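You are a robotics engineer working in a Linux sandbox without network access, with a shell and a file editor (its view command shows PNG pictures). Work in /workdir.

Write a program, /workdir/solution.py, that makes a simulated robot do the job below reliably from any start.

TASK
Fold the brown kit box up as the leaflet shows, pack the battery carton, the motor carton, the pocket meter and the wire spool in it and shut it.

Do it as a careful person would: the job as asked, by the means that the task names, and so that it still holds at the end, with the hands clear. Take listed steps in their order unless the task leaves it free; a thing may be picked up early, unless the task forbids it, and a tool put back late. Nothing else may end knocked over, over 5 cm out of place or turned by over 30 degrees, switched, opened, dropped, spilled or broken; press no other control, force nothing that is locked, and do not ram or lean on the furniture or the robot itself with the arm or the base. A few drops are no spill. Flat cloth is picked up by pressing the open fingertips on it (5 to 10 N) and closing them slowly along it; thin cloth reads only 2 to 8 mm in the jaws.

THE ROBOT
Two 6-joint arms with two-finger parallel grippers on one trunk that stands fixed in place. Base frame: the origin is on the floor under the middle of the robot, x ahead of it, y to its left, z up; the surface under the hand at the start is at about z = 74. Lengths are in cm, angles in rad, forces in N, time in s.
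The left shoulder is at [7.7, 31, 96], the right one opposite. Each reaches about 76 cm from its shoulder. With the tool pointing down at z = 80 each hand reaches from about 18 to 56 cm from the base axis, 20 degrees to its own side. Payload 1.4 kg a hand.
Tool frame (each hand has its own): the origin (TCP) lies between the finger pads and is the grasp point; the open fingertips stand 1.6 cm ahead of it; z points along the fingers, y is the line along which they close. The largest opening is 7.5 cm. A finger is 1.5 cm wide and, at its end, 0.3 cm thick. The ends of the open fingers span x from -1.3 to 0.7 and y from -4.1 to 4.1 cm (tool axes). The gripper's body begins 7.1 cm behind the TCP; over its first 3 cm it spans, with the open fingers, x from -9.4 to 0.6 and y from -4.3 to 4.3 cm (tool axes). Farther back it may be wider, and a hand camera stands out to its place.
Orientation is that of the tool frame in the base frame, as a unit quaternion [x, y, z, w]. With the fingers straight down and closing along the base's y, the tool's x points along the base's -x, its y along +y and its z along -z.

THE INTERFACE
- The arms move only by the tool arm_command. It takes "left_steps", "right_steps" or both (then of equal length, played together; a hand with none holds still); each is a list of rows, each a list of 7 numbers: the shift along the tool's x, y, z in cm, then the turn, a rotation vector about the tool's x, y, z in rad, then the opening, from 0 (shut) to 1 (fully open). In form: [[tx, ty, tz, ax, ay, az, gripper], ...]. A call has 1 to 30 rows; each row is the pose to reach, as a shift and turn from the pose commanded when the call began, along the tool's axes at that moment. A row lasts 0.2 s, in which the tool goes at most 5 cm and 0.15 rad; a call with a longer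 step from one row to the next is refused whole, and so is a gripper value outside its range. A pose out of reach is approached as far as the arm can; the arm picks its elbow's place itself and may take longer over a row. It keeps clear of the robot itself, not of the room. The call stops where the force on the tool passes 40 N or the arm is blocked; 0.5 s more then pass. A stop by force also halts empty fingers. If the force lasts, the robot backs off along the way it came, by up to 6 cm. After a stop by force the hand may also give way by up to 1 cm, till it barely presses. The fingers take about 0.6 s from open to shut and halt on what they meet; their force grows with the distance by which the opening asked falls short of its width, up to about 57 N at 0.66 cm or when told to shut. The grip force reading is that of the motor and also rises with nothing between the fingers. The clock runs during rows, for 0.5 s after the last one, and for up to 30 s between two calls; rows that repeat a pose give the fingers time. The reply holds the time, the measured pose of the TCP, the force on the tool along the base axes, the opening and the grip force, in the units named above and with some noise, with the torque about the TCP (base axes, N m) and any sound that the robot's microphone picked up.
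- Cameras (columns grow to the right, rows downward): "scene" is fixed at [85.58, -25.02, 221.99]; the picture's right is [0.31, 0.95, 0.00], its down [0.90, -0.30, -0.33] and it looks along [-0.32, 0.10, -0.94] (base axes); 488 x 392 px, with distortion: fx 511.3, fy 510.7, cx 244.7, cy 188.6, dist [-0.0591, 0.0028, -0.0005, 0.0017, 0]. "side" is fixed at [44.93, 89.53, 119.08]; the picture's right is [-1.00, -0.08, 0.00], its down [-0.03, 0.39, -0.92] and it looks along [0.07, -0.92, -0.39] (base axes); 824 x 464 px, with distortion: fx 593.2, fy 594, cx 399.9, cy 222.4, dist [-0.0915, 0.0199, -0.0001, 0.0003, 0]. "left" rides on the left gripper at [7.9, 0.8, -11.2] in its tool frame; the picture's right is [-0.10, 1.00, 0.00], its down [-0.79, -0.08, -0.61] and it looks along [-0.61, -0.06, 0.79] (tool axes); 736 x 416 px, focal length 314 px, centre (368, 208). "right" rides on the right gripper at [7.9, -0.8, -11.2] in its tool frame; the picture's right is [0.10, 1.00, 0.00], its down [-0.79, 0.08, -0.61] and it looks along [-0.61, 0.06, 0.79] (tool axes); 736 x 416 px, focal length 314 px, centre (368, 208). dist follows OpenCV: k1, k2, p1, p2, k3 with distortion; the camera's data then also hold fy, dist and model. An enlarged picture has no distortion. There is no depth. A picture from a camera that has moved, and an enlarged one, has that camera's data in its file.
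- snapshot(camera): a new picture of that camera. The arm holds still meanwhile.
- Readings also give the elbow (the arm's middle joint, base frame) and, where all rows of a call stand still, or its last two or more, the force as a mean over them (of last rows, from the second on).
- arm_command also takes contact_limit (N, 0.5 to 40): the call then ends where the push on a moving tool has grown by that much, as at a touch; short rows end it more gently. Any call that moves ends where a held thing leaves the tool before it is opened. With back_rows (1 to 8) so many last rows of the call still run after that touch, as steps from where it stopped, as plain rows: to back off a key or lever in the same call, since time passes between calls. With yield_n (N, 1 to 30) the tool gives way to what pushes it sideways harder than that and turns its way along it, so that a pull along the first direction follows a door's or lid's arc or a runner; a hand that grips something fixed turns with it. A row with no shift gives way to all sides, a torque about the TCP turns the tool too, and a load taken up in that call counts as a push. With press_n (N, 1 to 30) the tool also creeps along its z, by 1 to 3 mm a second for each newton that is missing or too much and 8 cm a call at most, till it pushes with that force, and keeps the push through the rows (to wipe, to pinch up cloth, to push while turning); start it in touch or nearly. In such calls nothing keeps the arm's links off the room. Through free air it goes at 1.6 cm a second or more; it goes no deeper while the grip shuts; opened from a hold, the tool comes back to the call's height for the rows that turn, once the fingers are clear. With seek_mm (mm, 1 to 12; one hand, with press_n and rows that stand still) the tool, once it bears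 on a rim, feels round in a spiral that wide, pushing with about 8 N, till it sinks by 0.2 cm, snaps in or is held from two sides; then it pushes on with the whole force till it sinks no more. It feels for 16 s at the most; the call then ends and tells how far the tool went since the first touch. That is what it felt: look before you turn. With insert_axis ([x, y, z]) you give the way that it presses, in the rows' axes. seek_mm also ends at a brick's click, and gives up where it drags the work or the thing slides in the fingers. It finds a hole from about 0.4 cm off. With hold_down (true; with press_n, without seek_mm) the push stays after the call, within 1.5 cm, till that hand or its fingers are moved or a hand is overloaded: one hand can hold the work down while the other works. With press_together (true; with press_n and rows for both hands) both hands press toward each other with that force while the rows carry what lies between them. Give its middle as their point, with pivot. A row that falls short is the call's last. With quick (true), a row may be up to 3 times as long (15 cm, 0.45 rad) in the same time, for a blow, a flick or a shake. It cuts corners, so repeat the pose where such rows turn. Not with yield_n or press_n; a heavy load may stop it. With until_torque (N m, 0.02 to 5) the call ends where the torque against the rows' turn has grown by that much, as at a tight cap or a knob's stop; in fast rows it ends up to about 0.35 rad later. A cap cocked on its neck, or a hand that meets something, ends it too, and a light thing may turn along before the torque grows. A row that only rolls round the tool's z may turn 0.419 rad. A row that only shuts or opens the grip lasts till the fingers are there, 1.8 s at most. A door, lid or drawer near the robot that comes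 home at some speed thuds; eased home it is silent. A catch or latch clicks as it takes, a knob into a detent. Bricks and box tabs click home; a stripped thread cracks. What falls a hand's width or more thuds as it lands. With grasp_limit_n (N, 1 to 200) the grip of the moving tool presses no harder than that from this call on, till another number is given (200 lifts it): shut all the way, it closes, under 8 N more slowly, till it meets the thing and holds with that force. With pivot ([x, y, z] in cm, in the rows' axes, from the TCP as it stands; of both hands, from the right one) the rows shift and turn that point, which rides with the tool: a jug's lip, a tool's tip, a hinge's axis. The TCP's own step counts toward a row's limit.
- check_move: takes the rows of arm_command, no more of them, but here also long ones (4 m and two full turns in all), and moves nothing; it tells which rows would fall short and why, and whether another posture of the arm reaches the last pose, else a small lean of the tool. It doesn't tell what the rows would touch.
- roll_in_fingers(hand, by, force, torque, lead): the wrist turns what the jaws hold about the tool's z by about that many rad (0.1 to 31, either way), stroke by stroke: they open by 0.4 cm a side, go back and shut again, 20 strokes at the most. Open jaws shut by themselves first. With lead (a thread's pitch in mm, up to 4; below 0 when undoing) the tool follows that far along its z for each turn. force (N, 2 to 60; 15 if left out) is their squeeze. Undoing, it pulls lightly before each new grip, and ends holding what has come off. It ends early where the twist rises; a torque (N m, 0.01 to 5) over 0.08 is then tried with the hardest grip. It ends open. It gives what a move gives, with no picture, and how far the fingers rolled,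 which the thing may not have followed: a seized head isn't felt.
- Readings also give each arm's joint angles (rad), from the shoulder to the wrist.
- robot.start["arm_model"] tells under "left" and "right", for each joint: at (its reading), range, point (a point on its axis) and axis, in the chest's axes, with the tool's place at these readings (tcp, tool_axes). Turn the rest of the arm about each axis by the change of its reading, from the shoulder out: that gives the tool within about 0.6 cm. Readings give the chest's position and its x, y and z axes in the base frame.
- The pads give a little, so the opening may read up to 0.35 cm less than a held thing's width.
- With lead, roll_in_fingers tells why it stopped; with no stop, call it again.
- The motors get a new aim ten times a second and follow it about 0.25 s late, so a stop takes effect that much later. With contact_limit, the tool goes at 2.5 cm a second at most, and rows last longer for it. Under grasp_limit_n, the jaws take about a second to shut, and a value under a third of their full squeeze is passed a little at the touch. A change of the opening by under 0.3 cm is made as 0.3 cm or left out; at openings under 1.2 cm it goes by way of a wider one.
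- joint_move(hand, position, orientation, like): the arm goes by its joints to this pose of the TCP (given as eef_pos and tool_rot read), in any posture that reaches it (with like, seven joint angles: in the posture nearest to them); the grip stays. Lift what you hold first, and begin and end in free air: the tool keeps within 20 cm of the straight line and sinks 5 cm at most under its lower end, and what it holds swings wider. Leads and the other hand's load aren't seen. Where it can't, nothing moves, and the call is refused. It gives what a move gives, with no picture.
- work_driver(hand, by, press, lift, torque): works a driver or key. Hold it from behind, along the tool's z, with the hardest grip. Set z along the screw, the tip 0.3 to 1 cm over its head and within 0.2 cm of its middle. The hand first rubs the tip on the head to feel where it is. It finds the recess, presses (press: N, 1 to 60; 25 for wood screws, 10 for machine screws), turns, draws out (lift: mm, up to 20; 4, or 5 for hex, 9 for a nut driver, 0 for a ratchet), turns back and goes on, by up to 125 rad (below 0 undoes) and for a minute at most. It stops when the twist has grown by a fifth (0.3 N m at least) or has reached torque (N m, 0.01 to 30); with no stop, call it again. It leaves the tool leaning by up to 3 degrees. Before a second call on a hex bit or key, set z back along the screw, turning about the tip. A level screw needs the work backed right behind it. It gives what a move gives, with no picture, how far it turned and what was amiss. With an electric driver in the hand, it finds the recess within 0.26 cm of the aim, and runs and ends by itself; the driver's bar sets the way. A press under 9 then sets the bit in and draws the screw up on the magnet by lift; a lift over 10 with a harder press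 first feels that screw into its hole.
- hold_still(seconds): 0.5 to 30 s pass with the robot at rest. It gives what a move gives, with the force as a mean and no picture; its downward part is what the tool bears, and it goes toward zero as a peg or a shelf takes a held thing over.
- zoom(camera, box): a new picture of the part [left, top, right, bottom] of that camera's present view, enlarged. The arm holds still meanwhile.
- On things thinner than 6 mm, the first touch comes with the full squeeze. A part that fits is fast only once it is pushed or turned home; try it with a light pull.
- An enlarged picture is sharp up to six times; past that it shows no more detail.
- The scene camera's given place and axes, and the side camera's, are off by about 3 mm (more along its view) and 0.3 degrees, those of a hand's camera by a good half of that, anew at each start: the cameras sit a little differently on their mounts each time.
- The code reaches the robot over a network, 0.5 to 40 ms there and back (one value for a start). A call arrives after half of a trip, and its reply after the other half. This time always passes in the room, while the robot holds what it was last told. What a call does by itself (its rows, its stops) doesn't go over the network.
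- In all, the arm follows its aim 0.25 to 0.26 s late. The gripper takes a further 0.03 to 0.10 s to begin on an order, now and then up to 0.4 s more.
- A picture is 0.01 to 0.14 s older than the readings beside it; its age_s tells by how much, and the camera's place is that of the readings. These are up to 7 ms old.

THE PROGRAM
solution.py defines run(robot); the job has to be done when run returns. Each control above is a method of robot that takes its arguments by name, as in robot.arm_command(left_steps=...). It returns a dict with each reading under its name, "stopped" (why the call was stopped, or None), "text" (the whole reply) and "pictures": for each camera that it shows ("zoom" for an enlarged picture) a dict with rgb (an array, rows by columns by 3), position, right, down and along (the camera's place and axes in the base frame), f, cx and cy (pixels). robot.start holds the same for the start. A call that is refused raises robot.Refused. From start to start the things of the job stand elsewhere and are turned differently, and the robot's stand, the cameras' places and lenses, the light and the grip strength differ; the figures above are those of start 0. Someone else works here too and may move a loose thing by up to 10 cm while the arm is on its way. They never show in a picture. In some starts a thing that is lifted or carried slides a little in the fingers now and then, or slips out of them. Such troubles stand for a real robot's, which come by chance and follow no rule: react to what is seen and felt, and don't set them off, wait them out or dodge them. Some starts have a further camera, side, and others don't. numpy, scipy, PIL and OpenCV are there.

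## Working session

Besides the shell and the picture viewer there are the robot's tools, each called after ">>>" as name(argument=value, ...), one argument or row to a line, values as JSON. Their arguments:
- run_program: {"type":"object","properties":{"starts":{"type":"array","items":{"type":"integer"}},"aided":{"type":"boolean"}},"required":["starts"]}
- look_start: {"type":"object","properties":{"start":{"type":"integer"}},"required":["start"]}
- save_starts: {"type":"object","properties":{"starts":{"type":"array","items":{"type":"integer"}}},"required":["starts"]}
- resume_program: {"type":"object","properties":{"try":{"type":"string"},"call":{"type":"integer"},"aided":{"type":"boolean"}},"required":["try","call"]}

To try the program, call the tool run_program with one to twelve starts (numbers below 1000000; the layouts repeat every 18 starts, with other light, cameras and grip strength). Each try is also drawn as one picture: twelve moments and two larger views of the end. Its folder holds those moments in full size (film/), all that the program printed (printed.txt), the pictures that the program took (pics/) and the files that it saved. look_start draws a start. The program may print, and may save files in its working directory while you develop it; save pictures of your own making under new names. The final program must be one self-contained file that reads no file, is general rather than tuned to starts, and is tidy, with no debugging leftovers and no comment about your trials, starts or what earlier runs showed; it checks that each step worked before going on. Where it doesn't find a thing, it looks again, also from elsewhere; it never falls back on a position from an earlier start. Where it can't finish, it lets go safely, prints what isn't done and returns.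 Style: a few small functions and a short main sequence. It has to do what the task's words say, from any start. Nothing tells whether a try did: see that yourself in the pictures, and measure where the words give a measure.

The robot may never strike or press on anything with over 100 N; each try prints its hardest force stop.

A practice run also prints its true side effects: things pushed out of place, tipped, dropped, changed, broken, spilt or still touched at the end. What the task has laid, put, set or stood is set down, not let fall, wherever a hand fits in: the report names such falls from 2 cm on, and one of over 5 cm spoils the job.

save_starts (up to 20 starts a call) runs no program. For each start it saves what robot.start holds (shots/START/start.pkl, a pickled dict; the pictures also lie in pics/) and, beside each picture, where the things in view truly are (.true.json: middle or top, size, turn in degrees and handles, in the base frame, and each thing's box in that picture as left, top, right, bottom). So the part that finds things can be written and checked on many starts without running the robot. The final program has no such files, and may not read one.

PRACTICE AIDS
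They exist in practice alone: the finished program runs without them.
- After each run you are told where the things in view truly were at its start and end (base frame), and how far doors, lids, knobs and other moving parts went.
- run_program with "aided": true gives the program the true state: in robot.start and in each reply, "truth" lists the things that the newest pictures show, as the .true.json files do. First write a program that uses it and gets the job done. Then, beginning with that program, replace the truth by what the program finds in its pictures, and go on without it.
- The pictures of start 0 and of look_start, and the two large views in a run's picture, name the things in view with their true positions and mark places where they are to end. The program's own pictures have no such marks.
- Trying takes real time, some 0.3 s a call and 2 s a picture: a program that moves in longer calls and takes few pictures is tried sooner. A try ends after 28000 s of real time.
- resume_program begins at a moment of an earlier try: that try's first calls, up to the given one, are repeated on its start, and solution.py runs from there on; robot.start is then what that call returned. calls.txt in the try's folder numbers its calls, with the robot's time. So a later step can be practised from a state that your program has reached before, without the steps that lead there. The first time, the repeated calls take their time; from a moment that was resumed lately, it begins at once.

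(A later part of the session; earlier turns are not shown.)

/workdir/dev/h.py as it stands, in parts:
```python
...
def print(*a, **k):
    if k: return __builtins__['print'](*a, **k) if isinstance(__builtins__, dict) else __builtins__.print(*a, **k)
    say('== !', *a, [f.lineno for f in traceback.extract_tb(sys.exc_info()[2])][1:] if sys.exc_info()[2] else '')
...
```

```bash
cd /workdir; python3 -c "
from PIL import Image, ImageDraw
import glob
ims=[]
for s in [216,217,218,219,220,221,234,235,236,237,238,239]:
    f=sorted(glob.glob(f'runs/131_start{s}/pics/*.png'))[-1]
    im=Image.open(f).convert('RGB')
    im=im.resize((440,int(440*im.size[1]/im.size[0])))
    ImageDraw.Draw(im).text((5,5),str(s),fill=(255,255,0))
    ims.append(im)
w=440;h=max(i.size[1] for i in ims)
M=Image.new('RGB',(w*4,h*3))
for i,im in enumerate(ims): M.paste(im,((i%4)*w,(i//4)*h))
M.save('dev/z131.png'); print(M.size)
"; md5sum solution.py runs/131_start239/solution.py runs/130_start186/solution.py; wc -l solution.py; grep -nE "open\(|pickle|truth|np\.load|imwrite|\.save\(" solution.py; for d in runs/130_start* runs/131_start*; do echo "$d: $(tr '\n' '|' < $d/printed.txt)"; done
```

```text
(1760, 1059)
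03e068165ab3750873665a17984384df  solution.py
03e068165ab3750873665a17984384df  runs/131_start239/solution.py
03e068165ab3750873665a17984384df  runs/130_start186/solution.py
1586 solution.py
runs/130_start186: The box is folded, packed and shut.|
runs/130_start187: pack: the battery carton is not in the jaws|pack: the motor carton is not in the jaws|pack: the pocket meter is not in the jaws|pack: the pocket meter is not in the jaws|The box is folded, packed and shut.|
runs/130_start188: The box is folded, packed and shut.|
runs/130_start189: The box is folded, packed and shut.|
runs/130_start190: clear_table: the battery carton is not in the jaws|crease_near_side: the finger slid off the near side|The box is folded, packed and shut.|
runs/130_start191: The box is folded, packed and shut.|
runs/130_start192: The box is folded, packed and shut.|
runs/130_start193: pack: the motor carton is not in the jaws|The box is folded, packed and shut.|
runs/130_start194: crease_near_side: the finger slid off the near side|The box is folded, packed and shut.|
runs/130_start195: clear_table: the motor carton is not in the jaws|The box is folded, packed and shut.|
runs/130_start196: clear_table: the pocket meter is not in the jaws|The box is folded, packed and shut.|
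runs/130_start197: clear_table: the motor carton is not in the jaws|The box is folded, packed and shut.|
runs/131_start216: The box is folded, packed and shut.|
runs/131_start217: The box is folded, packed and shut.|
runs/131_start218: clear_table: the battery carton is not in the jaws|The box is folded, packed and shut.|
runs/131_start219: The box is folded, packed and shut.|
runs/131_start220: The box is folded, packed and shut.|
runs/131_start221: The box is folded, packed and shut.|
runs/131_start234: The box is folded, packed and shut.|
runs/131_start235: The box is folded, packed and shut.|
runs/131_start236: pack: the motor carton is not in the jaws|The box is folded, packed and shut.|
runs/131_start237: The box is folded, packed and shut.|
runs/131_start238: The box is folded, packed and shut.|
runs/131_start239: The box is folded, packed and shut.|
```

View /workdir/dev/z131.png

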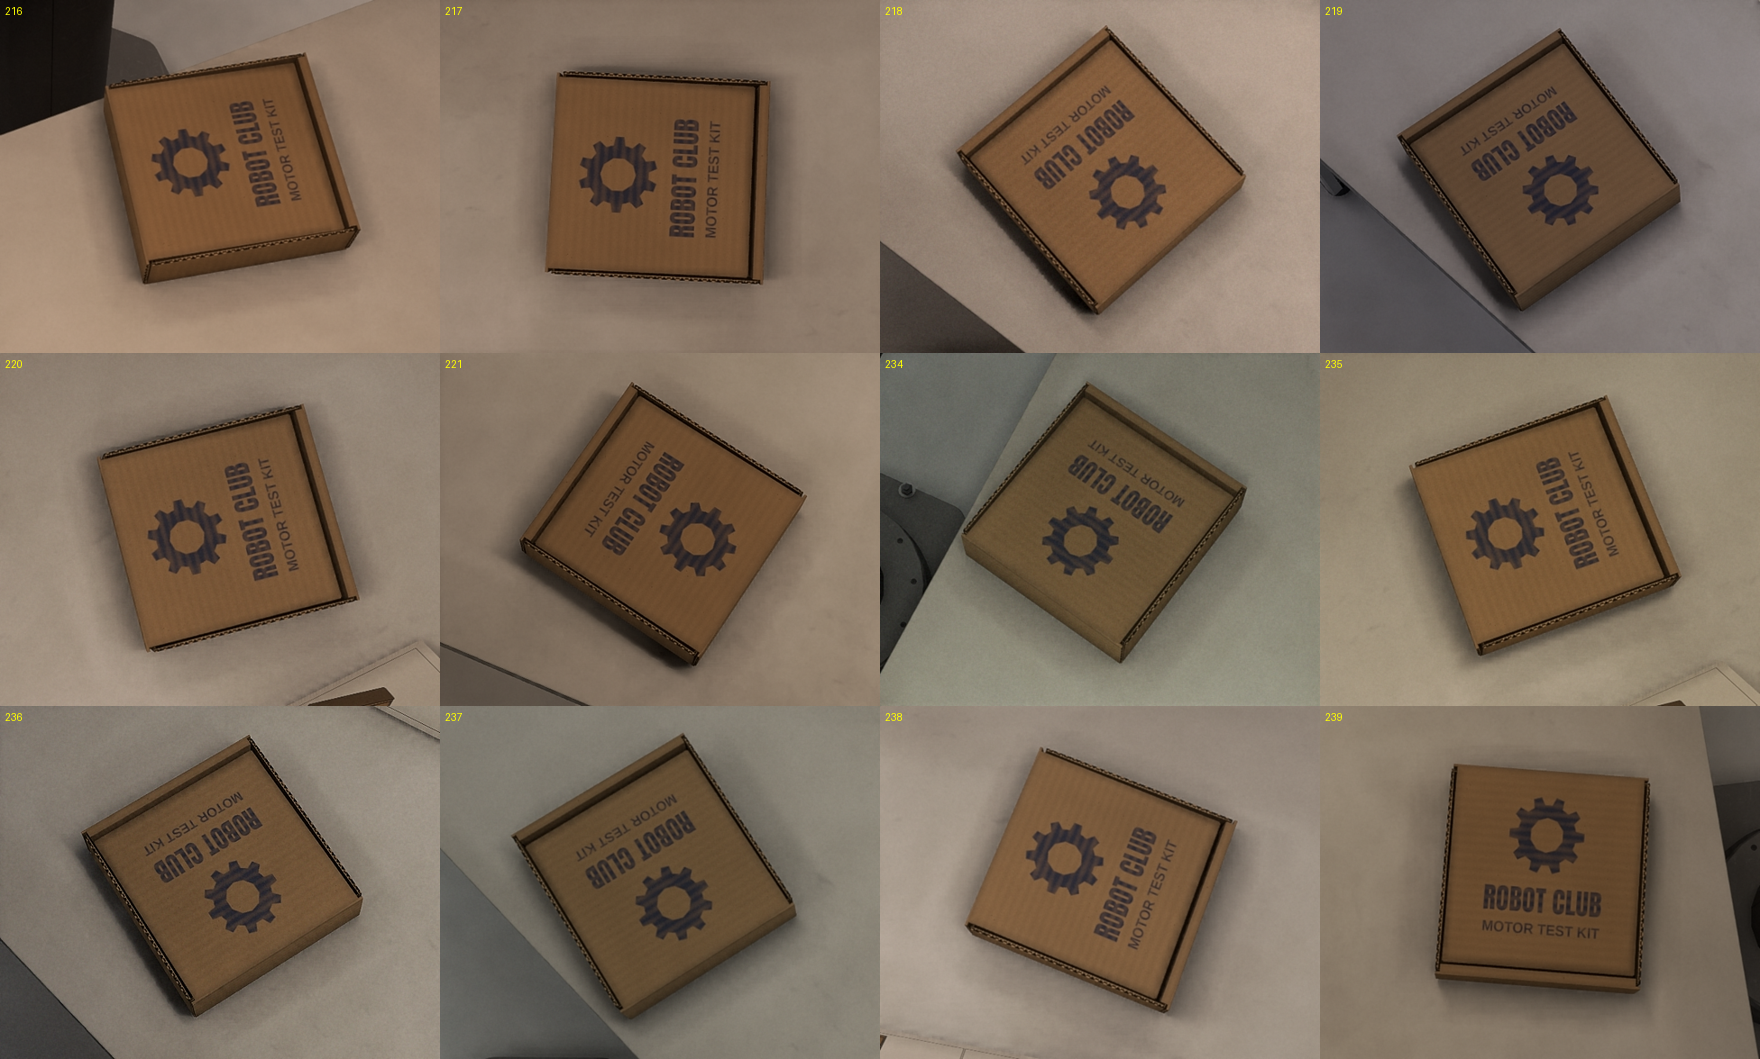

